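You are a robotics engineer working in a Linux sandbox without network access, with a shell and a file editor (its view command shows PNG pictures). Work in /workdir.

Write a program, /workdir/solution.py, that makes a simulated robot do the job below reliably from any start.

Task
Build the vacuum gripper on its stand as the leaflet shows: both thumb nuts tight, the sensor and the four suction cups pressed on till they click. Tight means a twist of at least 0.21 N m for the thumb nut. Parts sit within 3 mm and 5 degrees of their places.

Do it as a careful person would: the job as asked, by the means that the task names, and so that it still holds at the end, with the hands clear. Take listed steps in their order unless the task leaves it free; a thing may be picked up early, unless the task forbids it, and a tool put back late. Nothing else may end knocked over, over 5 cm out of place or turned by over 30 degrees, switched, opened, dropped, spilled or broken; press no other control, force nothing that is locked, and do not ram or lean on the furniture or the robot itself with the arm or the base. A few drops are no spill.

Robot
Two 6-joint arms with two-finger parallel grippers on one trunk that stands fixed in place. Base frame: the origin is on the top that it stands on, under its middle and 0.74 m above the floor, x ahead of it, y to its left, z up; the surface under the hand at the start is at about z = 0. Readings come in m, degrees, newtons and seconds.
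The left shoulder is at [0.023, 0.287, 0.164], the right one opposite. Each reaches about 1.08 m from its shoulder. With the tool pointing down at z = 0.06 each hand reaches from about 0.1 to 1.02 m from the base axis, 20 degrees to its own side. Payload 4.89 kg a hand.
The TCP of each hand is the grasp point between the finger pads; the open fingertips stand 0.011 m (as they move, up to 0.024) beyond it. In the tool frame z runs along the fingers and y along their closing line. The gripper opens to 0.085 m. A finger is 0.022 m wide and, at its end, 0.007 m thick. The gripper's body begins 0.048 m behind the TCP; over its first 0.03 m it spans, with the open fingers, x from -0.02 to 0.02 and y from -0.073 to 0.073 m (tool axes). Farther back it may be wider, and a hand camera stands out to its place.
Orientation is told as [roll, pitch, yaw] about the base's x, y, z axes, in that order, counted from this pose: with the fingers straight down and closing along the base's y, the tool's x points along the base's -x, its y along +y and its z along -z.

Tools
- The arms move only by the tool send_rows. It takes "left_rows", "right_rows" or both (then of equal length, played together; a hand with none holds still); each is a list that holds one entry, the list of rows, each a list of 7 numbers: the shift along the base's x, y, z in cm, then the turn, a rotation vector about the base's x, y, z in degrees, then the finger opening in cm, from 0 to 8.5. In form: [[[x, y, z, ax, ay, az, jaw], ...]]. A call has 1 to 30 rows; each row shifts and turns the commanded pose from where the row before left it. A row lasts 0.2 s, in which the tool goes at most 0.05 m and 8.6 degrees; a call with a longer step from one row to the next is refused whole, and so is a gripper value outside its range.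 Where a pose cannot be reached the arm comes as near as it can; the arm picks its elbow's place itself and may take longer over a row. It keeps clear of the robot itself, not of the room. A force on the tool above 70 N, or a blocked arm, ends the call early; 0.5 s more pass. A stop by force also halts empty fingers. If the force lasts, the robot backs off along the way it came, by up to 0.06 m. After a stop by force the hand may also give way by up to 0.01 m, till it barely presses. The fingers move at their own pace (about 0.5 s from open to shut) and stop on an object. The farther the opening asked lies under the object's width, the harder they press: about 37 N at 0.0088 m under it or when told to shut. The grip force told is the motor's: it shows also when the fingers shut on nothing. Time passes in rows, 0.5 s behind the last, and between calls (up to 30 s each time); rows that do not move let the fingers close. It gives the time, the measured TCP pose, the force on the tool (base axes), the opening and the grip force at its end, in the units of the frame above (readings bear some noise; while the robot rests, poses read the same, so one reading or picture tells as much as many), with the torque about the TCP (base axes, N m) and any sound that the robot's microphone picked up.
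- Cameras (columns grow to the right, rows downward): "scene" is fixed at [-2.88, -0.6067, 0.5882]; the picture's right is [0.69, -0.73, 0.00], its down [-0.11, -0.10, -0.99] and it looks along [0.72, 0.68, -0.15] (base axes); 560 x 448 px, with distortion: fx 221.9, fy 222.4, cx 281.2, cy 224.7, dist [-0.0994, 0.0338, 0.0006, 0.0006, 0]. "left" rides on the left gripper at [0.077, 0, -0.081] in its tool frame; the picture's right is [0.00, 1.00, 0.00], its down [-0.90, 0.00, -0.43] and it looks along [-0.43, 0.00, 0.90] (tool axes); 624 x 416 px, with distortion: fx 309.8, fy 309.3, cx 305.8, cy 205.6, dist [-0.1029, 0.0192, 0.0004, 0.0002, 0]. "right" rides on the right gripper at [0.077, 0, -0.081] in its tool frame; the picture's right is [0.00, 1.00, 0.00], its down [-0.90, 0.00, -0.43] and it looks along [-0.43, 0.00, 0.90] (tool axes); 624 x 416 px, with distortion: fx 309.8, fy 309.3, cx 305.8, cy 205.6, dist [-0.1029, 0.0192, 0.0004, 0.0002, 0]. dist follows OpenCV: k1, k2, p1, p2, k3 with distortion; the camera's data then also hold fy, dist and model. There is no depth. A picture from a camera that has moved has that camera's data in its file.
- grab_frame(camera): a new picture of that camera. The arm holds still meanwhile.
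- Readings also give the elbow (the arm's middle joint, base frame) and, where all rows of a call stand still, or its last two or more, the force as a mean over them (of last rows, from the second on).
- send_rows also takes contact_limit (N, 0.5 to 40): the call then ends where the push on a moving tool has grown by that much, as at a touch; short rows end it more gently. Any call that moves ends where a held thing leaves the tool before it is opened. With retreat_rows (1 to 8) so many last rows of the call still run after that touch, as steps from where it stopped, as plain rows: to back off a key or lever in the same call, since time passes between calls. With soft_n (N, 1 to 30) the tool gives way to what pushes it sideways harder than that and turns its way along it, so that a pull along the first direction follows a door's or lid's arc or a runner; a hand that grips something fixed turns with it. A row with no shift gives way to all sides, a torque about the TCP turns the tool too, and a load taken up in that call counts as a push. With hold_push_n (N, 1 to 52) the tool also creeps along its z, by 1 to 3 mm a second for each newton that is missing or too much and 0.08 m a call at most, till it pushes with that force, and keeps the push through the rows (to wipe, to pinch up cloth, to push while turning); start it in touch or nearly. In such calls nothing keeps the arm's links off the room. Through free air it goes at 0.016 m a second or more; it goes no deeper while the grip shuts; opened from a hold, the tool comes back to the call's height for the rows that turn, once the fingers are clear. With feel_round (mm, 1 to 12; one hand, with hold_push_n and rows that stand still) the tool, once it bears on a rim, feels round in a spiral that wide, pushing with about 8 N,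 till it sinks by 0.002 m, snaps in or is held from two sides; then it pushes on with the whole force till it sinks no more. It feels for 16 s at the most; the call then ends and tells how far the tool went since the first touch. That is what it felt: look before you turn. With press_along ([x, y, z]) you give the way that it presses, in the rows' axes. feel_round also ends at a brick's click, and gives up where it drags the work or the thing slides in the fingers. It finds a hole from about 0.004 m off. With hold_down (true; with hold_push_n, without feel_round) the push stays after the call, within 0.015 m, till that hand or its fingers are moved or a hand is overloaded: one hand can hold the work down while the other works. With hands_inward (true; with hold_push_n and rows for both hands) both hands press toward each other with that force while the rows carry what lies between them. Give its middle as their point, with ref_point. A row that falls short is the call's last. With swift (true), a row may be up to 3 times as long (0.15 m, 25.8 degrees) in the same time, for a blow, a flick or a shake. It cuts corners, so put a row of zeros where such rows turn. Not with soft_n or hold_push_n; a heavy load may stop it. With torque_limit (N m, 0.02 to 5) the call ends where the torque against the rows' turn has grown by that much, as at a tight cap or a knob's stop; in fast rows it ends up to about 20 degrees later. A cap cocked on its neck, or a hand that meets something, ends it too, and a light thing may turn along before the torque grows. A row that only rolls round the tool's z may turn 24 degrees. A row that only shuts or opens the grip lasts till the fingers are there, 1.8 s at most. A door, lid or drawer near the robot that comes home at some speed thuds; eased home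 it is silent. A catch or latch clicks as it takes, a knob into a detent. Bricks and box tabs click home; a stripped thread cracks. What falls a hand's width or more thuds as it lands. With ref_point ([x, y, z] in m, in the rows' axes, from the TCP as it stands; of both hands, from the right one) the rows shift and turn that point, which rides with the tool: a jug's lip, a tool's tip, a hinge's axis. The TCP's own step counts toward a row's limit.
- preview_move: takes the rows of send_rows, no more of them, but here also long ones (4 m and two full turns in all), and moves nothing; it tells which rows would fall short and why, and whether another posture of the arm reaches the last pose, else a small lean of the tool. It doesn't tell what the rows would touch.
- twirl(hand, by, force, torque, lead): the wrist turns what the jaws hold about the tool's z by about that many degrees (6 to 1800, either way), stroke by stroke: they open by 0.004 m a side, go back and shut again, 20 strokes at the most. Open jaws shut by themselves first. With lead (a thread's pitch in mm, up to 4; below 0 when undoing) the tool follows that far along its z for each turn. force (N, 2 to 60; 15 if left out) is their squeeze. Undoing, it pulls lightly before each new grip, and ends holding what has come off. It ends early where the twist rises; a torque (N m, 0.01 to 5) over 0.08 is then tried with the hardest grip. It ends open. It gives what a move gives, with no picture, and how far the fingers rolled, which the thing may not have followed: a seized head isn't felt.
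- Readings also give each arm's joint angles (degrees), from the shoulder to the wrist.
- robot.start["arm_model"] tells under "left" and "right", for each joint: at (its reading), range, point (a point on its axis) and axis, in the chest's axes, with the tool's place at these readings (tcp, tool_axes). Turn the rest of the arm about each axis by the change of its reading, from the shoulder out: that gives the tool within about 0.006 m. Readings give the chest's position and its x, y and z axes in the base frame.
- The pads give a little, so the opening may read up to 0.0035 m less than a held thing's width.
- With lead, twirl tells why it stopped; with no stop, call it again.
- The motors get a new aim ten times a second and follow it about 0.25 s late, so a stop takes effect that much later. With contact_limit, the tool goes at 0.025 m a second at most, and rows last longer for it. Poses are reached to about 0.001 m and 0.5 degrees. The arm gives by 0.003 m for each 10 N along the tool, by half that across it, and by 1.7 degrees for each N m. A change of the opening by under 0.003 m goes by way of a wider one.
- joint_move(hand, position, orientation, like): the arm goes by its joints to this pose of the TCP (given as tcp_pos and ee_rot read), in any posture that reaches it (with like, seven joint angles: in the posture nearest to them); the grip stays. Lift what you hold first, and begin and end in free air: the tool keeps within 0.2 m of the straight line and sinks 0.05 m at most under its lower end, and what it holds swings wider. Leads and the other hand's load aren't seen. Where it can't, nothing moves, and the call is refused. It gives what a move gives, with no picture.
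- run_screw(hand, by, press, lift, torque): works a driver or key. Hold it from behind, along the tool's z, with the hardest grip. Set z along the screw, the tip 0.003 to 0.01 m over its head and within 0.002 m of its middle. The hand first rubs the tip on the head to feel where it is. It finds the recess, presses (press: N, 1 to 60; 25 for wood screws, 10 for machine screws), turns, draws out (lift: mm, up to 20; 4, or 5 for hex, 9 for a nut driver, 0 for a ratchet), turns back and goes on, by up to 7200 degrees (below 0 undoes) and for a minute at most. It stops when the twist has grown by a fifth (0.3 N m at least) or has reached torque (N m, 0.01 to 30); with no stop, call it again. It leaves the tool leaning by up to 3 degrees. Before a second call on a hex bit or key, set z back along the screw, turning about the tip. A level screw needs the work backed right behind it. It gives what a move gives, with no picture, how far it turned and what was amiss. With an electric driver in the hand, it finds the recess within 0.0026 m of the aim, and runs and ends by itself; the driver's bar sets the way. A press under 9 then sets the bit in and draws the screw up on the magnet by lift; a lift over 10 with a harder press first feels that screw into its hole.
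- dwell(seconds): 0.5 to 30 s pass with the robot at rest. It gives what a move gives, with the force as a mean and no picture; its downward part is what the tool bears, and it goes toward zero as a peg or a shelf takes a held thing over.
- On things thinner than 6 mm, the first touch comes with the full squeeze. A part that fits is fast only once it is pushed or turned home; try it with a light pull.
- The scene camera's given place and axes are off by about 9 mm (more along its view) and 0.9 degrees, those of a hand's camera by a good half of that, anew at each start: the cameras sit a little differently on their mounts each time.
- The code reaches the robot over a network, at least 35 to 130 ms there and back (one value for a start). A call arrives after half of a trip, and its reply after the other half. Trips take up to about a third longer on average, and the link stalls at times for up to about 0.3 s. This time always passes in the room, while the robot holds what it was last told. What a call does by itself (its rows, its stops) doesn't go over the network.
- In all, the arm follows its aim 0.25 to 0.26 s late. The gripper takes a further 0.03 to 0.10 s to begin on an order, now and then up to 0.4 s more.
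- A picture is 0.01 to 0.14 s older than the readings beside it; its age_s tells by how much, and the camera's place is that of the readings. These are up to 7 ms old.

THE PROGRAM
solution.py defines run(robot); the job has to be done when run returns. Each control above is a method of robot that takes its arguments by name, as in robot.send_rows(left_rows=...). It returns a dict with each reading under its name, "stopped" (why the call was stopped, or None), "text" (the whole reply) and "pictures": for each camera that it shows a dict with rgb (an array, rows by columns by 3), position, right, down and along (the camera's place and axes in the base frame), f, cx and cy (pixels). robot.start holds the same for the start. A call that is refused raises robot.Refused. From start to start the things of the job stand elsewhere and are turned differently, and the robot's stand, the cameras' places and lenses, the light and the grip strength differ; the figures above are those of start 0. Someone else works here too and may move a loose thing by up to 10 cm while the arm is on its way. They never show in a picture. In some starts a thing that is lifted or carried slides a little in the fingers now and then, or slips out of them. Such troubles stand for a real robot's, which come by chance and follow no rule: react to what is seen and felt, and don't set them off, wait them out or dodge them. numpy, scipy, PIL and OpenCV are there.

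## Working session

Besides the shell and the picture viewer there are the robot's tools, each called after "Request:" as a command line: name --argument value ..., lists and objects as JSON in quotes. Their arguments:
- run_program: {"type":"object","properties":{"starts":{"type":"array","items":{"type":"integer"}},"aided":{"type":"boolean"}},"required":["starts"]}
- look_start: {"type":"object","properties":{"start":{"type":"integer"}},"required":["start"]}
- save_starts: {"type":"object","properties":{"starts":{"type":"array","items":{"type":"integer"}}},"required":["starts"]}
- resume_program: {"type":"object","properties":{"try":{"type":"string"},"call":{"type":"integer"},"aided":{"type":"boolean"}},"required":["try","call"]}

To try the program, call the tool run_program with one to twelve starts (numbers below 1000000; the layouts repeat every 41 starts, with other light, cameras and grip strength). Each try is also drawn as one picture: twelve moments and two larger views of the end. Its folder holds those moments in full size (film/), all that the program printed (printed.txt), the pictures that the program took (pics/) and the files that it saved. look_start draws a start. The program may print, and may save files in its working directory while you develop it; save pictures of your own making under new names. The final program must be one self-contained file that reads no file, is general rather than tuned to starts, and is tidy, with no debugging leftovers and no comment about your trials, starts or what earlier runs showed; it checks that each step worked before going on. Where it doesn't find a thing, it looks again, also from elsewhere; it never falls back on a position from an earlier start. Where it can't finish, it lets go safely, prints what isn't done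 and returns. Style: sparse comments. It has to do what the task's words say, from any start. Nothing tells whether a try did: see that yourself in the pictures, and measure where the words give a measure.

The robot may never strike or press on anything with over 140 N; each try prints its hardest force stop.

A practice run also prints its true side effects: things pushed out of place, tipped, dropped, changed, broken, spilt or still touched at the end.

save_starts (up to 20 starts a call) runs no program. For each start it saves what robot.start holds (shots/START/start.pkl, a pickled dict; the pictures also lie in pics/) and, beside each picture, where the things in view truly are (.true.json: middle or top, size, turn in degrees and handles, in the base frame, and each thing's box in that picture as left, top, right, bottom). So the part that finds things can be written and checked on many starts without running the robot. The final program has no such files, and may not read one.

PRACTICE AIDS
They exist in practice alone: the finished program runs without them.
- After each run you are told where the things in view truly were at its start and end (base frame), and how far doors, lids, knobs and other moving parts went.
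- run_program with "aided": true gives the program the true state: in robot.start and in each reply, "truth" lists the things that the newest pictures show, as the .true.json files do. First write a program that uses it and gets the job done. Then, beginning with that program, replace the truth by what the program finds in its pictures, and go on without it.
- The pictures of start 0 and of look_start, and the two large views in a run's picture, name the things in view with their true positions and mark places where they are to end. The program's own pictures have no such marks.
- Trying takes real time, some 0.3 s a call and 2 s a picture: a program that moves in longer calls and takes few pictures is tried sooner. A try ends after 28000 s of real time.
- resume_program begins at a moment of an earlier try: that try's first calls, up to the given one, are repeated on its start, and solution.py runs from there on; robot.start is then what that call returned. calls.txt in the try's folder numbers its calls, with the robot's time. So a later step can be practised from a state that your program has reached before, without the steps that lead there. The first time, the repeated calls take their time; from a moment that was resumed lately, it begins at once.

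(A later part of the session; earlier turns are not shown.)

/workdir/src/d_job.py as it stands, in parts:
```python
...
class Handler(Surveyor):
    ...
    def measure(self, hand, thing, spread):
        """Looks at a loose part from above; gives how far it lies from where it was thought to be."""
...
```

```bash
cd /workdir && cat > dev/lg.sh <<'E'
sed -E 's/stopped in row ([0-9]+).*as far along as the tool got/ROW\1/; s/stopped in row 3 \([a-z]+ hand\): //; s/it sank and bears again.*measured one/SANK/; s/; the commanded pose is now the measured one//; s/  +/ /g; s/\[ /[/g' "$@" | grep -v '! None SANK\|calibrated\|measure.*True' | cut -c1-${W:-200}
E
W=150 sh dev/lg.sh runs/024_start1/log.txt | sed -n '8,200p' | head -70
```

```text
[87] STEP thumb nut 1 168.3 [('c', 18, -4), ('c', 5, -22), ('n', 20, -21), ('n', 20, -36), ('c', 42, -16), ('c', 29, -46), ('s', 30, -21)]
[95] picked nut left 0.0291 0.029 0
[97] DROP nut [0.2019 -0.2058 0.1492]
[98] TROUBLE the nut slipped out of the fingers
[117] examine nut [0.2019 -0.2058 0.0095] 4 [0.2032 -0.2058 0.0095] 0 0 0.73 True
[117] truth [([0.202, -0.206, 0.01], 0, -164.0), ([0.202, -0.362, 0.01], 0, 20.0)]
[124] picked nut left 0.0294 0.03 0
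[129] grip nut 0.0 0.66
[133] over [-0.1 0.2 8. -0. -0.1 -0.1] [0.0, -0.1, -0.3] ROW7 ['']
[134] over [0. 0.7 7.9 -1.1 -0. -0. ] [-1.6, -0.9, -0.2] SANK ['']
[135] twirl None
[137] STEP thumb nut 2 271.7 [('c', 18, -4), ('c', 5, -22), ('n', 20, -36), ('c', 42, -16), ('c', 29, -46), ('s', 30, -21)]
[146] picked nut right 0.0301 0.03 45
[151] DROP nut [0.4114 -0.3495 0.0901]
[152] TROUBLE the nut slipped out of the fingers
[170] examine nut [0.4114 -0.3495 0.0095] 4 [0.4641 -0.3548 0.0095] 0 0 0.65 True
[170] truth [([0.464, -0.356, 0.01], 0, 2.0)]
[177] picked nut right 0.0288 0.029 0
[182] grip nut 0.0 0.76
[189] over [0.3 0.1 7.6 -0.1 -0. -0.1] [1.1, -2.2, 0.1] ROW5 ['']
[190] over [0.3 -0.2 7.4 0.5 0. 0. ] [0.5, 1.3, 0.1] SANK ['']
[191] twirl None
[193] STEP the sensor 386.8 [('c', 18, -4), ('c', 5, -22), ('c', 42, -16), ('c', 29, -47), ('s', 30, -21)]
[199] frame [0.0005 0.0001 0. 0. 0. -0.0042] 0.8083103553921569
[206] picked sensor right 0.0243 0.025 0
[211] grip sensor 0.0 0.72
[215] over [0.7 -0.5 1.2 0.1 0.1 0. ] [1.1, 0.0, -0.1] ROW18 ['']
[216] over [-0.4 -2.5 1.2 0.7 -0.8 0.5] [1.8, 2.1, -0.3] SANK ['']
[218] pull 0.3 -1.2 None
[218] TROUBLE the sensor did not click home
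[227] put sensor 0 0 [0.424 0.01 0. ] -0.3 ROW23
[237] picked sensor left 0.0249 0.025 0
[242] grip sensor 0.0 0.84
[244] over [0.5 -0.7 9.5 -0. 0.2 0.1] [0.1, -0.3, -0.8] ROW9 ['']
[245] over [-1.7 1. 0.5 -0.5 -0.3 1.4] [0.6, -0.5, 1.9] SANK ['']
[247] pull 1.5 0.8 None
[247] TROUBLE the sensor did not click home
[256] put sensor 0 0 [0.424 0.01 0. ] 0.1 ROW23
[265] picked sensor left 0.0245 0.025 0
[270] grip sensor 0.0 0.85
[277] over [0.1 -0.4 11. 0.2 0.2 -0.4] [-1.1, 0.5, -0.1] ROW8 ['']
[278] ! snap SANK
[278] over [0.2 -0.1 0.4 0. 0.1 -0.4] [-0.5, 0.3, 0.6] SANK ['snap']
[280] STEP suction cup 1 546.8 [('c', 18, -4), ('c', 5, -22), ('c', 42, -16), ('c', 29, -47)]
[288] picked cup right 0.045 0.046 0
[292] ! thud None
[292] DROP cup [0.3478 -0.1042 0.1755]
[293] TROUBLE the cup slipped out of the fingers
[299] truth []
[313] examine cup [0.3399 -0.0279 0.053 ] 4 [0.3462 -0.1052 0.083 ] 0 0 0.91 True
[313] truth [([0.181, -0.047, 0.021], 0, -113.0), ([0.347, -0.105, 0.09], 0, -89.0)]
[317] measure cup [0.3497 -0.1035 0.062 ] [0.3509 -0.103 0.062 ] 0.39 False
[317] TROUBLE the cup does not lie as it did
[335] examine cup [0.3497 -0.1035 0.088 ] 4 [0.3467 -0.1035 0.083 ] 0 0 0.91 True
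[335] truth [([0.181, -0.047, 0.021], 0, -113.0), ([0.347, -0.105, 0.09], 0, -89.0)]
[339] measure cup [0.3491 -0.1057 0.062 ] [0.3503 -0.1062 0.062 ] 0.39 False
[339] TROUBLE the cup does not lie as it did
[357] examine cup [0.3491 -0.1057 0.088 ] 4 [0.3461 -0.1044 0.083 ] 0 0 0.92 True
[357] truth [([0.181, -0.047, 0.021], 0, -113.0), ([0.347, -0.105, 0.09], 0, -89.0)]
[363] measure cup [0.3491 -0.1062 0.062 ] [0.35 -0.1066 0.062 ] 0.39 False
[363] TROUBLE the cup does not lie as it did
[381] examine cup [0.3491 -0.1062 0.088 ] 4 [0.3465 -0.1045 0.083 ] 0 0 0.92 True
[381] truth [([0.181, -0.047, 0.021], 0, -113.0), ([0.347, -0.105, 0.09], 0, -89.0)]
[387] measure cup [0.3475 -0.101 0.062 ] [0.3473 -0.1 0.062 ] 0.38 False
[387] TROUBLE the cup does not lie as it did
[405] examine cup [0.3475 -0.101 0.088 ] 4 [0.3465 -0.104 0.083 ] 0 0 0.91 True
[405] truth [([0.181, -0.047, 0.021], 0, -113.0), ([0.347, -0.105, 0.09], 0, -89.0)]
[411] measure cup [0.3495 -0.1041 0.062 ] [0.3504 -0.1042 0.062 ] 0.39 False
[411] TROUBLE the cup does not lie as it did
[429] examine cup [0.3495 -0.1041 0.088 ] 4 [0.3465 -0.1047 0.083 ] 0 0 0.93 True
```

```bash
cd /workdir && W=150 sh dev/lg.sh runs/024_start4/log.txt | sed -n '8,200p' | grep -v 'STEP' | head -64
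```

```text
[97] grip frame 0.0 0.78
[100] over [-0.5 0.4 0.2 0. -0. -0.1] [1.2, 0.2, -5.5] ROW1 ['']
[109] picked nut right 0.0294 0.03 0
[112] ! thud None
[112] DROP nut [0.3527 -0.1067 0.1736]
[113] TROUBLE the nut slipped out of the fingers
[136] examine nut [0.3527 -0.1067 0.0095] 5 [0.3744 -0.1307 0.0148] 90 -133 0.52 True
[136] truth [([0.374, -0.133, 0.01], 0, 22.0)]
[144] picked nut left 0.0295 0.029 0
[149] grip nut 0.0 0.61
[156] over [0.3 -1.3 8.4 -0.2 0.3 -0.3] [0.2, 0.4, -0.7] ROW5 ['']
[157] over [0.7 -1.2 7.4 -0.5 0.3 -0.3] [-0.5, -0.5, -0.7] SANK ['']
[158] twirl None
[169] picked nut right 0.0299 0.019 20
[170] TROUBLE the fingers did not close on the nut
[188] examine nut [0.3744 -0.1307 0.0148] 4 [0.3727 -0.132 0.0095] 0 0 0.73 True
[188] truth [([0.373, -0.133, 0.01], 0, 22.0), ([0.295, -0.05, 0.078], 0, 134.0)]
[197] picked nut left 0.0289 0.03 20
[203] put nut 0 20 [0.424 -0.15 0. ] -0.1 ROW23
[214] picked nut right 0.0293 0.03 0
[219] grip nut 0.0 0.81
[222] over [0.5 -0.5 7.8 -0.2 -0.2 -0.3] [0.3, 0.5, -0.1] ROW6 ['']
[223] over [0.7 -0.5 7.6 0.1 -0. -0.2] [-0.6, 0.5, 0.0] SANK ['']
[224] twirl None
[232] frame [-0.0013 0.0011 0. 0. 0. 0.0005] 0.82421875
[239] picked sensor right 0.025 0.025 33
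[245] put sensor 0 33 [0.36 -0.47 0. ] 0.0 ROW24
[254] picked sensor right 0.025 0.025 0
[259] grip sensor 0.0 0.72
[263] over [0.7 -0. 1.1 0.1 0. -0.3] [-0.9, 0.7, 1.2] ROW18 ['']
[264] over [1.8 -1.1 1. 0.3 -0.4 1.6] [1.0, -1.5, 9.1] None ['']
[266] pull 9.1 1.2 None
[266] TROUBLE the sensor did not click home
[275] put sensor 0 0 [0.424 -0.15 0. ] 0.7 ROW22
[284] picked sensor right 0.0248 0.025 0
[289] grip sensor 0.0 0.74
[296] over [0.2 -0.7 9.3 0. 0.4 0.4] [-0.2, 0.0, -0.1] ROW10 ['']
[297] ! snap SANK
[297] over [0.7 -0.5 0.1 0.1 0.3 0.4] [0.7, -0.7, 0.3] SANK ['snap']
[307] picked cup left 0.0436 0.046 0
[310] ! thud None
[310] DROP cup [0.406 -0.0304 0.1875]
[311] TROUBLE the cup slipped out of the fingers
[329] examine cup [0.406 -0.0304 0.021 ] 4 [0.46 -0.0527 0.0205] 180 23 0.97 True
[329] truth [([0.46, -0.053, 0.021], 180, -56.0), ([0.426, -0.004, 0.021], 0, 161.0)]
[338] picked cup right 0.0444 0.046 0
[343] grip cup 0.0 0.82
[348] ! snap ROW21
[348] over [0.6 -0.3 -0.5 0.1 -0.3 -0.1] [0.8, -0.5, 1.8] ROW21 ['snap']
[349] over [6.4 -1.1 -5.2 -0.6 1.5 -0.3] [-0.9, -1.0, 3.3] SANK ['']
[359] picked cup left 0.0444 0.045 0
[364] grip cup 0.0 0.69
[366] ! snap ROW17
[366] over [-0.7 -0.3 0.3 -0.1 0.2 0.1] [0.5, 0.0, -0.1] ROW17 ['snap']
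[367] over [3.4 1.1 -2.3 0.4 -0.2 -1.5] [0.8, -0.8, 1.6] SANK ['']
[377] picked cup right 0.0429 0.045 29
[379] DROP cup [0.4086 -0.0463 0.1188]
[380] TROUBLE the cup slipped out of the fingers
[398] examine cup [0.4086 -0.0463 0.021 ] 4 [0.4319 -0.0323 0.0205] 180 -6 1.0 True
[398] truth [([0.348, -0.103, 0.089], 0, 141.0), ([0.433, -0.032, 0.021], 180, -57.0), ([0.346, 0.107, 0.089], 0, 176.0)]
[406] picked cup left 0.0425 0.046 29
[412] put cup 90 61 [0.424 0.202 0. ] 0.5 ROW23
[426] examine cup [0.424 0.202 0.0228] 4 [0.426 0.2127 0.02 ] 64 -108 0.99 True
[426] truth [([0.426, 0.213, 0.021], 63, -143.0), ([0.346, 0.107, 0.089], 0, 176.0)]
```

```bash
cd /workdir && W=130 sh dev/lg.sh runs/024_start4/log.txt | sed -n '8,200p' | grep -v 'STEP' | sed -n '65,110p' | grep -v 'over\|grip\|snap'; echo; W=140 sh dev/lg.sh runs/024_start8/log.txt | sed -n '8,200p' | grep -v 'STEP\|cannot be\|grip \|twirl\|slipped\|thud' | cut -c1-135 | head -100
```

```text
[434] picked cup right 0.0448 0.045 45
[440] put cup 0 45 [0.264 -0.214 0. ] -0.0 ROW23
[449] picked cup right 0.0454 0.046 0
[467] picked cup left 0.0443 0.046 20
[470] DROP cup [0.3868 0.2758 0.117 ]
[471] TROUBLE the cup slipped out of the fingers
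[489] examine cup [0.3868 0.2758 0.021 ] 4 [0.2968 0.2245 0.0205] 180 37 0.99 True
[489] truth [([0.298, 0.225, 0.021], 180, -45.0), ([0.349, 0.105, 0.089], 0, 175.0)]
[496] picked cup left 0.0423 0.045 45
[502] put cup 90 45 [0.392 0.234 0. ] -0.9 ROW24
[516] examine cup [0.392 0.234 0.0227] 4 [0.3907 0.2437 0.02 ] 64 -88 0.99 True
[516] truth [([0.391, 0.244, 0.021], 63, 163.0), ([0.349, 0.105, 0.089], 0, 175.0)]
[523] picked cup left 0.0451 0.046 20
[529] put cup 0 44 [0.392 0.202 0. ] -0.3 ROW24
[538] picked cup left 0.0446 0.046 0
[552] final [('frame', 1.0, 0.73), ('nut', 0.5, 0.99), ('nut', 0.2, 1.0), ('sensor', 1.0, 0.79), ('cup', 1.6, 0.9), ('cup', 0.2, 0

[97] picked nut right 0.0296 0.029 0
[100] DROP nut [0.393 -0.2089 0.1645]
[119] examine nut [0.393 -0.2089 0.0095] 4 [0.397 -0.2939 0.0095] 0 0 0.66 True
[119] truth [([0.397, -0.295, 0.01], 0, -14.0), ([0.437, -0.104, 0.01], 0, 177.0)]
[126] picked nut right 0.03 0.029 0
[138] over [0.2 -0.6 7.7 -0.2 -0.3 -0.2] [-1.1, -0.1, -0.2] ROW6 ['']
[139] over [0.2 -0.9 7.4 0.6 -0.1 -0.1] [0.0, 0.1, -0.5] SANK ['']
[149] picked nut right 0.0296 0.03 0
[151] DROP nut [0.3975 -0.2937 0.1487]
[170] examine nut [0.3975 -0.2937 0.0095] 4 [0.4375 -0.3 0.0095] 180 33 0.67 True
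[170] truth [([0.437, -0.301, 0.01], 180, -173.0), ([0.295, -0.15, 0.078], 0, -123.0)]
[177] picked nut right 0.03 0.029 29
[183] put nut 90 61 [0.488 -0.374 0. ] -0.2 ROW23
[197] examine nut [0.488 -0.374 0.0147] 4 [0.4783 -0.37 0.0148] 90 76 0.66 True
[197] truth [([0.478, -0.37, 0.015], 90, -15.0)]
[199] measure nut [0.476 -0.3792 0.0148] [0.476 -0.3792 0.0148] -0.01 False
[199] TROUBLE the nut does not lie as it did
[217] examine nut [0.4783 -0.37 0.0148] 4 [0.4783 -0.37 0.0148] 90 72 0.66 True
[217] truth [([0.478, -0.37, 0.015], 90, -15.0)]
[224] picked nut right 0.0289 0.03 45
[230] put nut 0 45 [0.488 -0.278 0. ] 0.8 ROW22
[239] picked nut right 0.0299 0.029 0
[247] over [0.3 0.2 7.7 0.1 0.1 -0.1] [-0.2, -0.7, -0.1] ROW5 ['']
[248] over [0.2 -0.1 7.5 0.7 -0.1 0.1] [-0.2, -0.1, 0.2] SANK ['']
[257] frame [0.0008 -0.0002 0. 0. 0. 0.0026] 0.787109375
[264] picked sensor right 0.025 0.025 0
[268] DROP sensor [0.2962 -0.1004 0.1688]
[287] examine sensor [0.2962 -0.1004 0.079 ] 4 [0.2955 -0.0997 0.081 ] 0 0 0.82 True
[287] truth [([0.296, -0.1, 0.082], 0, -30.0)]
[294] picked sensor right 0.0246 0.025 0
[300] put sensor 0 0 [0.424 -0.086 0. ] 1.0 ROW23
[309] picked sensor right 0.0248 0.025 0
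[321] over [0.6 -0.5 1.1 -0.3 0.1 0.1] [-0.3, 1.2, 0.9] ROW19 ['']
[322] over [-0.3 -2.1 1.1 0.5 -0.7 0.7] [0.3, 1.2, 0.4] SANK ['']
[324] pull 0.3 -0.5 None
[324] TROUBLE the sensor did not click home
[333] put sensor 0 0 [0.424 -0.086 0. ] -0.2 ROW24
[342] picked sensor right 0.0246 0.025 0
[351] ! snap ROW18
[351] over [-0.5 -0.2 0.4 -0.1 -0.2 0.2] [-0.8, -0.3, -1.4] ROW18 ['snap']
[352] over [-0.5 1.3 0.1 -0.2 0.2 0.2] [-0.4, -0.5, 1.4] SANK ['']
[356] measure cup [0.4795 -0.1586 0. ] [0.4697 -0.1615 0. ] 0.23 False
[356] TROUBLE the cup does not lie as it did
[374] examine cup [0.4795 -0.1603 0.021 ] 4 [0.4792 -0.162 0.02 ] 64 38 0.99 True
[374] truth [([0.48, -0.162, 0.021], 63, 126.0)]
[383] picked cup left 0.045 0.046 0
[385] ! None stopped in row 6 (left hand): the held thing left the tool
[405] examine cup [0.1465 -0.1251 0.021 ] 4 [0.2262 -0.1528 0.0205] 180 37 0.94 True
[405] truth [([0.222, -0.153, 0.025], 168, 100.0), ([0.146, -0.284, 0.021], 0, -140.0)]
[414] picked cup right 0.0444 0.045 0
[423] ! snap ROW19
[423] over [0.5 -0.6 0. -0. -0. 0.2] [0.4, 0.0, 0.0] ROW19 ['snap']
[424] over [1.4 -0.8 -1.8 0.1 1.5 1.3] [0.3, 0.1, 2.6] SANK ['']
[433] picked cup right 0.0453 0.046 33
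[436] DROP cup [0.4685 -0.2614 0.1403]
[455] examine cup [0.4685 -0.2614 0.021 ] 4 [0.3752 -0.2121 0.02 ] 64 176 0.89 True
[455] truth [([0.48, -0.162, 0.021], 63, 126.0), ([0.375, -0.212, 0.021], 62, -171.0)]
[462] picked cup right 0.0452 0.046 33
[464] ! None stopped in row 6 (right hand): the held thing left the tool
[482] examine cup [0.4332 -0.2161 0.021 ] 4 [0.4082 -0.2261 0.02 ] 64 21 1.0 True
[482] truth [([0.48, -0.162, 0.021], 63, 126.0), ([0.409, -0.226, 0.021], 63, -125.0)]
[489] picked cup right 0.0458 0.046 20
[492] ! None stopped in row 19 (right hand): the held thing left the tool
[510] examine cup [0.4512 -0.0465 0.021 ] 4 [0.3779 -0.0778 0.0205] 180 67 0.99 True
[510] truth [([0.379, -0.078, 0.021], 180, 131.0), ([0.348, 0.005, 0.089], 0, -150.0), ([0.409, -0.226, 0.021], 63, -125.0)]
[517] picked cup right 0.042 0.045 29
[523] put cup 90 61 [0.424 -0.054 0. ] -0.6 ROW24
[537] examine cup [0.424 -0.054 0.0227] 4 [0.427 -0.043 0.02 ] 64 -103 0.99 True
[537] truth [([0.427, -0.043, 0.021], 63, -32.0), ([0.348, 0.005, 0.089], 0, -150.0), ([0.409, -0.226, 0.021], 63, -125.0)]
[544] picked cup right 0.0443 0.046 20
[546] ! None stopped in row 6 (right hand): the held thing left the tool
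[564] examine cup [0.455 -0.2069 0.021 ] 4 [0.4443 -0.2226 0.021 ] 0 0 0.97 True
[564] truth [([0.427, -0.043, 0.021], 63, -32.0), ([0.445, -0.222, 0.021], 0, -136.0)]
[571] picked cup right 0.0451 0.045 0
[583] ! snap ROW18
[583] over [-0.4 0.1 0.2 -0.2 0.1 -0.2] [0.2, 0.0, 0.0] ROW18 ['snap']
[584] over [-2.8 0.7 -1.8 -0.4 -0.6 2.8] [4.9, -2.8, 7.4] None ['']
[593] picked cup right 0.0451 0.046 20
[598] DROP cup [0.4263 -0.0514 0.0769]
[617] examine cup [0.4263 -0.0514 0.021 ] 4 [0.4703 -0.0067 0.0207] 84 42 0.99 True
[617] truth [([0.471, -0.007, 0.022], 86, -51.0), ([0.345, 0.007, 0.089], 0, -149.0), ([0.241, 0.005, 0.089], 0, -55.0)]
[624] picked cup right 0.0447 0.046 33
[630] put cup 0 51 [0.488 0.042 0. ] 1.2 ROW22
[641] picked cup left 0.0449 0.045 0
[653] ! snap ROW20
[653] over [-0.3 0.5 -0.4 -0.3 0.1 -0.1] [0.8, 1.5, -1.1] ROW20 ['snap']
[654] over [4.9 -1.6 -6.3 -1.4 4.7 0.5] [-1.5, 0.5, 2.5] SANK ['']
```

```bash
cd /workdir && ls && wc -l src/*.py && cat src/a_geom.py
```

```text
__pycache__
bak
dev
pics
runs
shots
solution.py
src
start0
  349 src/a_geom.py
  453 src/b_vision.py
  246 src/c_robot.py
  564 src/d_job.py
 1612 total
"""Build the vacuum gripper: frame on the stand, two thumb nuts, the sensor and four suction cups."""
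from collections import namedtuple
from contextlib import suppress
from functools import lru_cache
from itertools import compress, product
from operator import itemgetter

import cv2
import numpy as np
from scipy.ndimage import map_coordinates, maximum_filter
from scipy.optimize import least_squares
from scipy.sparse.csgraph import shortest_path
from scipy.spatial.transform import Rotation

HANDS = ("left", "right")
UP = np.array([0.0, 0.0, 1.0])

# Sizes in metres. A part is held at the height "hold" of its axis, with the TCP "back" behind that place.
# The tilts (degrees) are those at which it can rest.
Shape = namedtuple("Shape", "radius height hold back count tilts")
SHAPES = {
    "frame": Shape(0.139, 0.034, 0.0125, 0.015, 1, (0,)),
    "nut": Shape(0.015, 0.019, 0.017, 0.012, 2, (0, 90, 180)),
    "sensor": Shape(0.0125, 0.038, 0.027, 0.009, 1, (0, 90, 180)),
    "cup": Shape(0.023, 0.042, 0.031, 0.004, 4, (0, 64, 84, 180)),
}
# The round parts as convex pieces, each a list of rings (height, radius).
PROFILES = {
    "nut": [[(0, 0.009), (0.007, 0.009)], [(0.007, 0.0148), (0.019, 0.0148)]],
    "sensor": [[(0, 0.008), (0.013, 0.009)], [(0.013, 0.0125), (0.036, 0.0125), (0.038, 0.009)]],
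    "cup": [[(0, 0.012), (0.013, 0.012)], [(0.013, 0.012), (0.018, 0.0205), (0.023, 0.014)],
            [(0.023, 0.014), (0.028, 0.0205), (0.034, 0.015)], [(0.034, 0.015), (0.0415, 0.0228)]],
}
DISC_RADIUS, DISC_TOP, STUD_TOP, STUD_X = 0.063, 0.046, 0.070, 0.05
BAR_TOP, SOCKET_TOP, CUP_SEAT, BARB_TOP = 0.016, 0.028, 0.022, 0.034
BARBS = list(product((-0.105, 0.105), (-0.0525, 0.0525)))
FRAME_BARS = ((0.0, 0.09, 0.017), (-0.105, 0.015, 0.07), (0.105, 0.015, 0.07))


class Trouble(Exception):
    """A step did not work out; it may be tried again."""


# ---------------------------------------------------------------- geometry

def turn(yaw):
    c, s = np.cos(yaw), np.sin(yaw)
    return np.array([[c, -s, 0], [s, c, 0], [0, 0, 1]])


def rotvec(vector):
    return Rotation.from_rotvec(vector).as_matrix()


class Pose:
    def __init__(self, p, R=np.eye(3)):
        self.p, self.R = np.array(p, float), R

    def __matmul__(self, other):
        return Pose(self(other.p), self.R @ other.R)

    def __call__(self, points):
        return np.asarray(points) @ self.R.T + self.p

    def inverse(self):
        return Pose(-self.R.T @ self.p, self.R.T)

    def shifted(self, shift):
        return Pose(self.p + shift, self.R)

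    def raised(self, height):
        return self.shifted(height * UP)

    def backed(self, distance):
        """A tool's pose drawn back along its fingers."""
        return self.shifted(-distance * self.R[:, 2])

    def step_to(self, other):
        return np.r_[other.p - self.p, Rotation.from_matrix(other.R @ self.R.T).as_rotvec()]

    def stepped(self, step):
        return Pose(self.p + step[:3], rotvec(step[3:]) @ self.R)

    @property
    def yaw(self):
        return np.arctan2(-self.R[0, 1], self.R[1, 1])

    @property
    def tilt(self):
        return np.arccos(np.clip(self.R[2, 2], -1, 1))

    @property
    def upright(self):
        return self.tilt < 0.01


def flat(x, y, yaw=0.0, z=0.0):
    return Pose([x, y, z], turn(yaw))


def tipped(angle):
    return Pose([0, 0, 0], rotvec([0, angle, 0]))


def tool_rotation(yaw, lean=0.0):
    """Fingers down; a positive lean tips them toward the camera's side."""
    return turn(yaw) @ rotvec([0, lean, 0]) @ np.diag([-1.0, 1.0, -1.0])


def apart(a, b):
    return float(np.hypot(a[0] - b[0], a[1] - b[1]))


def block(pose, x, y, half_x, half_y, rounding, bottom, top):
    """An upright box with rounded corners, given in the axes of a flat pose."""
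    cx, cy, z = pose([x, y, 0])
    return [cx, cy, pose.yaw, half_x, half_y, rounding, z + bottom, z + top]


def block_distance(points, blocks):
    b = np.array(blocks)
    dx, dy, z = points[..., 0, None] - b[:, 0], points[..., 1, None] - b[:, 1], points[..., 2, None]
    c, s = np.cos(b[:, 2]), np.sin(b[:, 2])
    u, v = abs(c * dx + s * dy) - b[:, 3], abs(c * dy - s * dx) - b[:, 4]
    side = np.hypot(np.maximum(u, 0), np.maximum(v, 0)) + np.minimum(np.maximum(u, v), 0) - b[:, 5]
    level = np.maximum(b[:, 6] - z, z - b[:, 7])
    outside = np.hypot(np.maximum(side, 0), np.maximum(level, 0))
    return (outside + np.minimum(np.maximum(side, level), 0)).min(-1)


def in_sight(point, eye, blocks):
    return block_distance(point + np.linspace(0, 0.6, 40)[:, None] * (eye - point), blocks).min() > 0.002


def circle(x, y, z, radius, count):
    """Points and tangents."""
    angles = np.linspace(0, 2 * np.pi, count, endpoint=False)
    out = np.c_[np.cos(angles), np.sin(angles), 0 * angles]
    return [x, y, z] + radius * out, np.cross(UP, out)


def block_points(b):
    """Points round a block's foot and top."""
    x, y, yaw, half_x, half_y, rounding, bottom, top = b
    out = circle(0, 0, 0, 1, 64)[0]
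    ring = flat(x, y, yaw)(out / abs(out).max(1, keepdims=True) * [half_x, half_y, 0] + rounding * out)
    return np.vstack([ring + bottom * UP, ring + top * UP])


@lru_cache
def pieces_of(kind):
    """Convex point sets that make up a part, in its own axes."""
    if kind == "frame":
        return [block_points(b)[::8] for b in blocks_of(kind, flat(0, 0))[:len(FRAME_BARS)]]
    return [np.vstack([circle(0, 0, z, radius, 20)[0] for z, radius in rings]) for rings in PROFILES[kind]]


def points_of(kind, pose):
    return pose(np.vstack(pieces_of(kind)))


def middle_of(kind, pose):
    return pose(SHAPES[kind].height / 2 * UP)


def laid(kind, pose, level=0.0):
    """The pose raised or lowered until the part touches that level."""
    return pose.raised(level - points_of(kind, pose)[:, 2].min())


def overturned(kind, pose):
    return pose @ tipped(np.pi).raised(SHAPES[kind].height)


def blocks_of(kind, pose):
    if not pose.upright:
        if kind == "frame":
            return [block(flat(*pose(ball[:3])[:2]), 0, 0, 0, 0, ball[3], 0, pose(ball[:3])[2] + ball[3])
                    for ball in balls_of(kind)]
        points = points_of(kind, pose)
        middle, size, angle = cv2.minAreaRect(points[:, :2].astype(np.float32))
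        half_x, half_y = np.array(size) / 2 - 0.006
        return [block(flat(*middle, np.radians(angle)), 0, 0, half_x, half_y, 0.006, 0, points[:, 2].max())]
    if kind == "frame":
        return ([block(pose, x, 0, hx, hy, 0, 0, BAR_TOP) for x, hx, hy in FRAME_BARS]
                + [block(pose, x, y, 0, 0, 0.008, 0, BARB_TOP) for x, y in BARBS]
                + [block(pose, 0, 0, 0, 0, 0.015, 0, SOCKET_TOP)])
    if kind == "stand":
        return [block(pose, 0, 0, 0.08, 0.05, 0, 0, 0.014),
                block(pose, 0, 0, 0, 0, DISC_RADIUS, 0, DISC_TOP),
                block(pose, 0, 0, STUD_X, 0, 0.004, 0, STUD_TOP)]
    if kind == "leaflet":
        return [block(pose, 0.097 + 0.075 * f, 0, 0.097 - 0.075 * f, 0.215, 0.012, 0, 0.265 * f + 0.04)
                for f in np.arange(0, 1, 0.125)]
    if kind == "rest":
        return [block(pose, 0, 0, 0, 0, 0.029, 0, 0.013)]
    return [block(pose, 0, 0, 0, 0, SHAPES[kind].radius, 0, SHAPES[kind].height)]


def balls_of(kind):
    """Spheres (x, y, z, radius) that cover a part, in its own axes."""
    if kind != "frame":
        shape = SHAPES[kind]
        return np.array([[0, 0, shape.height / 2, max(shape.radius, shape.height / 2) + 0.002]])
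    bar = [[x, 0, 0.014, 0.02] for x in np.linspace(-0.075, 0.075, 7)]
    ends = [[x, y, 0.014, 0.021] for x in (-0.105, 0.105) for y in np.linspace(-0.056, 0.056, 5)]
    return np.array(bar + ends)


def fingertip(opening):
    """How far the fingertips stand beyond the TCP."""
    return np.sqrt(0.057 ** 2 - (opening / 2 - 0.005) ** 2) - 0.032


PALM = 5


@lru_cache(1000)
def gripper_balls(opening):
    """Spheres that cover the gripper, in the tool's axes; the first PALM of them its body and its camera."""
    tip, half = fingertip(opening), opening / 2
    balls = [[0.082, 0, -0.098, 0.021], [0.052, 0, -0.114, 0.012], [-0.042, 0, -0.1, 0.024]]
    balls += [[0, 0, z, 0.04] for z in (-0.125, -0.165)]
    for s in (-1, 1):
        balls += [[x, s * (half + 0.006), tip - z, 0.007] for x in (-0.005, 0.005) for z in (0.007, 0.018, 0.03)]
        balls += [[0, s * (half + 0.008), tip - 0.043, 0.013], [0, s * (half + 0.018), tip - 0.06, 0.016],
                  [0, s * (0.04 + 0.4 * half), tip - 0.078, 0.016], [0, s * (0.046 + 0.2 * half), tip - 0.096, 0.017],
                  [0, s * 0.02, -0.073, 0.026]]
    return np.array(balls)


def span(kind, held):
    """The width of a part between the fingers, for its pose in the tool's axes."""
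    return 2 * FRAME_BARS[0][2] if kind == "frame" else round(np.ptp(points_of(kind, held)[:, 1]), 3)


def opening_for(kind, held):
    return span(kind, held) + 0.021


def ways_up(part, tool):
    """The directions that point up when a held part is upright, on its side and upside down."""
    axis, fingers = part.R[:, 2], tool.R[:, 2]
    side = axis * (axis @ fingers) - fingers
    return axis, side / (np.linalg.norm(side) + 1e-6), -axis


def way_up(pose):
    return int(np.digitize(pose.tilt, (0.6, 2.4)))


def rests(kind, held):
    """The poses in which a part that is held like this can be set down at the origin, the most upright first."""
    balls = gripper_balls(span(kind, held))
    for up in ways_up(held, flat(0, 0)):
        room = balls[:, :3] @ up - balls[:, 3] - (points_of(kind, held) @ up).min()
        if up[2] < -0.45 and room.min() > 0.002 and room[:PALM].min() > 0.006:
            x, y, z = held.R.T @ up
            pose = tipped(-np.arctan2(np.hypot(x, y), z)) @ flat(0, 0, -np.arctan2(y, x))
            yield laid(kind, pose.shifted(-middle_of(kind, pose)))


def grasp_of(kind, pose, yaw=0.0, lean=0.0):
    """The tool's pose on a part. The fingertips clear the ground now and after the part's next quarter turn."""
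    shape, points = SHAPES[kind], points_of(kind, pose)
    level = pose.R if kind == "frame" or pose.upright else turn(np.arctan2(*pose.R[1::-1, 2]))
    tool = Pose(pose(shape.hold * UP), level @ tool_rotation(yaw, lean)).backed(shape.back)
    across = (points - tool.p) @ tool.R[:, 1]
    tool = tool.shifted(tool.R[:, 1] * (across.min() + across.max()) / 2)
    for up in (level[:, 2], ways_up(pose, tool)[max(way_up(pose) - 1, 0)]):
        lack = (points @ up).min() + 0.0035 - (tool([[-0.011, 0, 0.024], [0.011, 0, 0.024]]) @ up).min()
        tool = tool.shifted(max(lack, 0) * up)
    return tool


MAST = np.array([[0, 0, 0.018, 0.054], [0, 0, 0.06, 0.04]]
                + [[x, y, 0.098, 0.015] for x in np.linspace(-0.1, 0.062, 10) for y in (-0.014, 0.014)]
                + [[-0.11 * (z - 0.1), 0, z, 0.022] for z in np.arange(0.13, 0.8, 0.03)])


class Arm:
    """Kinematics of one arm in its elbow-up posture; the left arm mirrors the right one."""
    UPPER, FORE, OFFSET, WRIST, HAND = 0.425, 0.392, 0.134, 0.1, 0.242
    RADII = np.array([0.075, 0.062, 0.062, 0.062, 0.062] + [0.048] * 5 + [0.06] * 4
                     + [0.042] * 6 + [0.04] * 7)
    INNER, OUTER, WRIST_AND_PALM = slice(0, 10), slice(22, None), slice(20, len(RADII) + PALM)

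    def __init__(self, hand, start):
        model = start["arm_model"][hand]
        self.base = np.array(model["point"][0]) + start["chest position"]
        self.limits = np.radians(np.delete(model["range"], 2, 0) + np.array([4, -4]))
        self.mirror = np.array([1, -1 if hand == "left" else 1, 1])

    def solve(self, pose):
        """The joint angles for a pose of the tool, or None."""
        x, z = pose.R[:, 0] * self.mirror, pose.R[:, 2] * self.mirror
        centre = (pose.p - self.base) * self.mirror - self.HAND * z
        reach = np.hypot(*centre[:2])
        if reach < self.OFFSET + 0.03:
            return None
        q1 = np.arctan2(centre[1], centre[0]) - np.arcsin(self.OFFSET / reach)
        out, side = turn(q1).T[:2]
        slope = np.arctan2(-z[2], z @ out)
        link = np.sin(slope) * out + np.cos(slope) * UP
        wrist = centre - self.WRIST * link
        a, b = wrist @ out, wrist[2]
        bend = (a * a + b * b - self.UPPER ** 2 - self.FORE ** 2) / (2 * self.UPPER * self.FORE)
        if abs(bend) > 0.95 and bend > 0 or bend < -1:
            return None
        q3 = np.arccos(bend)
        q2 = np.arctan2(a, b) - np.arctan2(self.FORE * np.sin(q3), self.UPPER + self.FORE * bend)
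        q = np.array([q1, q2, q3, q2 + q3 - slope + np.pi / 2, np.arccos(z @ side),
                      np.arctan2(x @ np.cross(link, z), -x @ link)])
        return q if np.all((q > self.limits[:, 0]) & (q < self.limits[:, 1])) else None

    def links(self, joints):
        """For rows of joint angles: the centres of the arm's spheres, the TCP and the tool's axes."""
        q1, q2, q3, q4, q5, q6 = np.atleast_2d(joints).T[..., None]
        out, side = np.hstack([np.cos(q1), np.sin(q1), 0 * q1]), np.hstack([-np.sin(q1), np.cos(q1), 0 * q1])

        def along(angle):
            return np.sin(angle) * out + np.cos(angle) * UP

        elbow = self.UPPER * along(q2)
        wrist = elbow + self.FORE * along(q2 + q3)
        link = along(q2 + q3 - q4 + np.pi / 2)
        z = np.sin(q5) * along(q2 + q3 - q4 + np.pi) + np.cos(q5) * side
        x = np.sin(q6) * np.cross(link, z) - np.cos(q6) * link
        centre = wrist + self.OFFSET * side + self.WRIST * link
        balls = [0 * out - h * UP for h in (0.14, 0.07, 0)] + [0.075 * side, 0.145 * side]
        balls += [0.138 * side + f * elbow for f in np.linspace(0.18, 0.85, 5)]
        balls += [elbow + s * side for s in (0.145, 0.09, 0.04, 0)]
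        balls += [elbow + f * (wrist - elbow) + 0.007 * side for f in np.linspace(0.18, 1, 6)]
        balls += [wrist + s * side for s in (-0.02, 0.07)] + [centre - s * link for s in (0.115, 0.06)]
        balls += [centre + s * z for s in (-0.035, 0, 0.04)]
        x, z = x * self.mirror, z * self.mirror
        return (np.stack(balls, 1) * self.mirror + self.base,
                centre * self.mirror + self.base + self.HAND * z, np.stack([x, np.cross(z, x), z], -1))

    def pose(self, joints):
        _, tcp, axes = self.links(joints)
        return Pose(tcp[0], axes[0])

    def balls(self, joints, tool_balls):
        centres, tcp, axes = self.links(joints)
        tool = tool_balls[:, :3] @ axes.transpose(0, 2, 1) + tcp[:, None]
        return np.concatenate([centres, tool], 1), np.r_[self.RADII, tool_balls[:, 3]]
```

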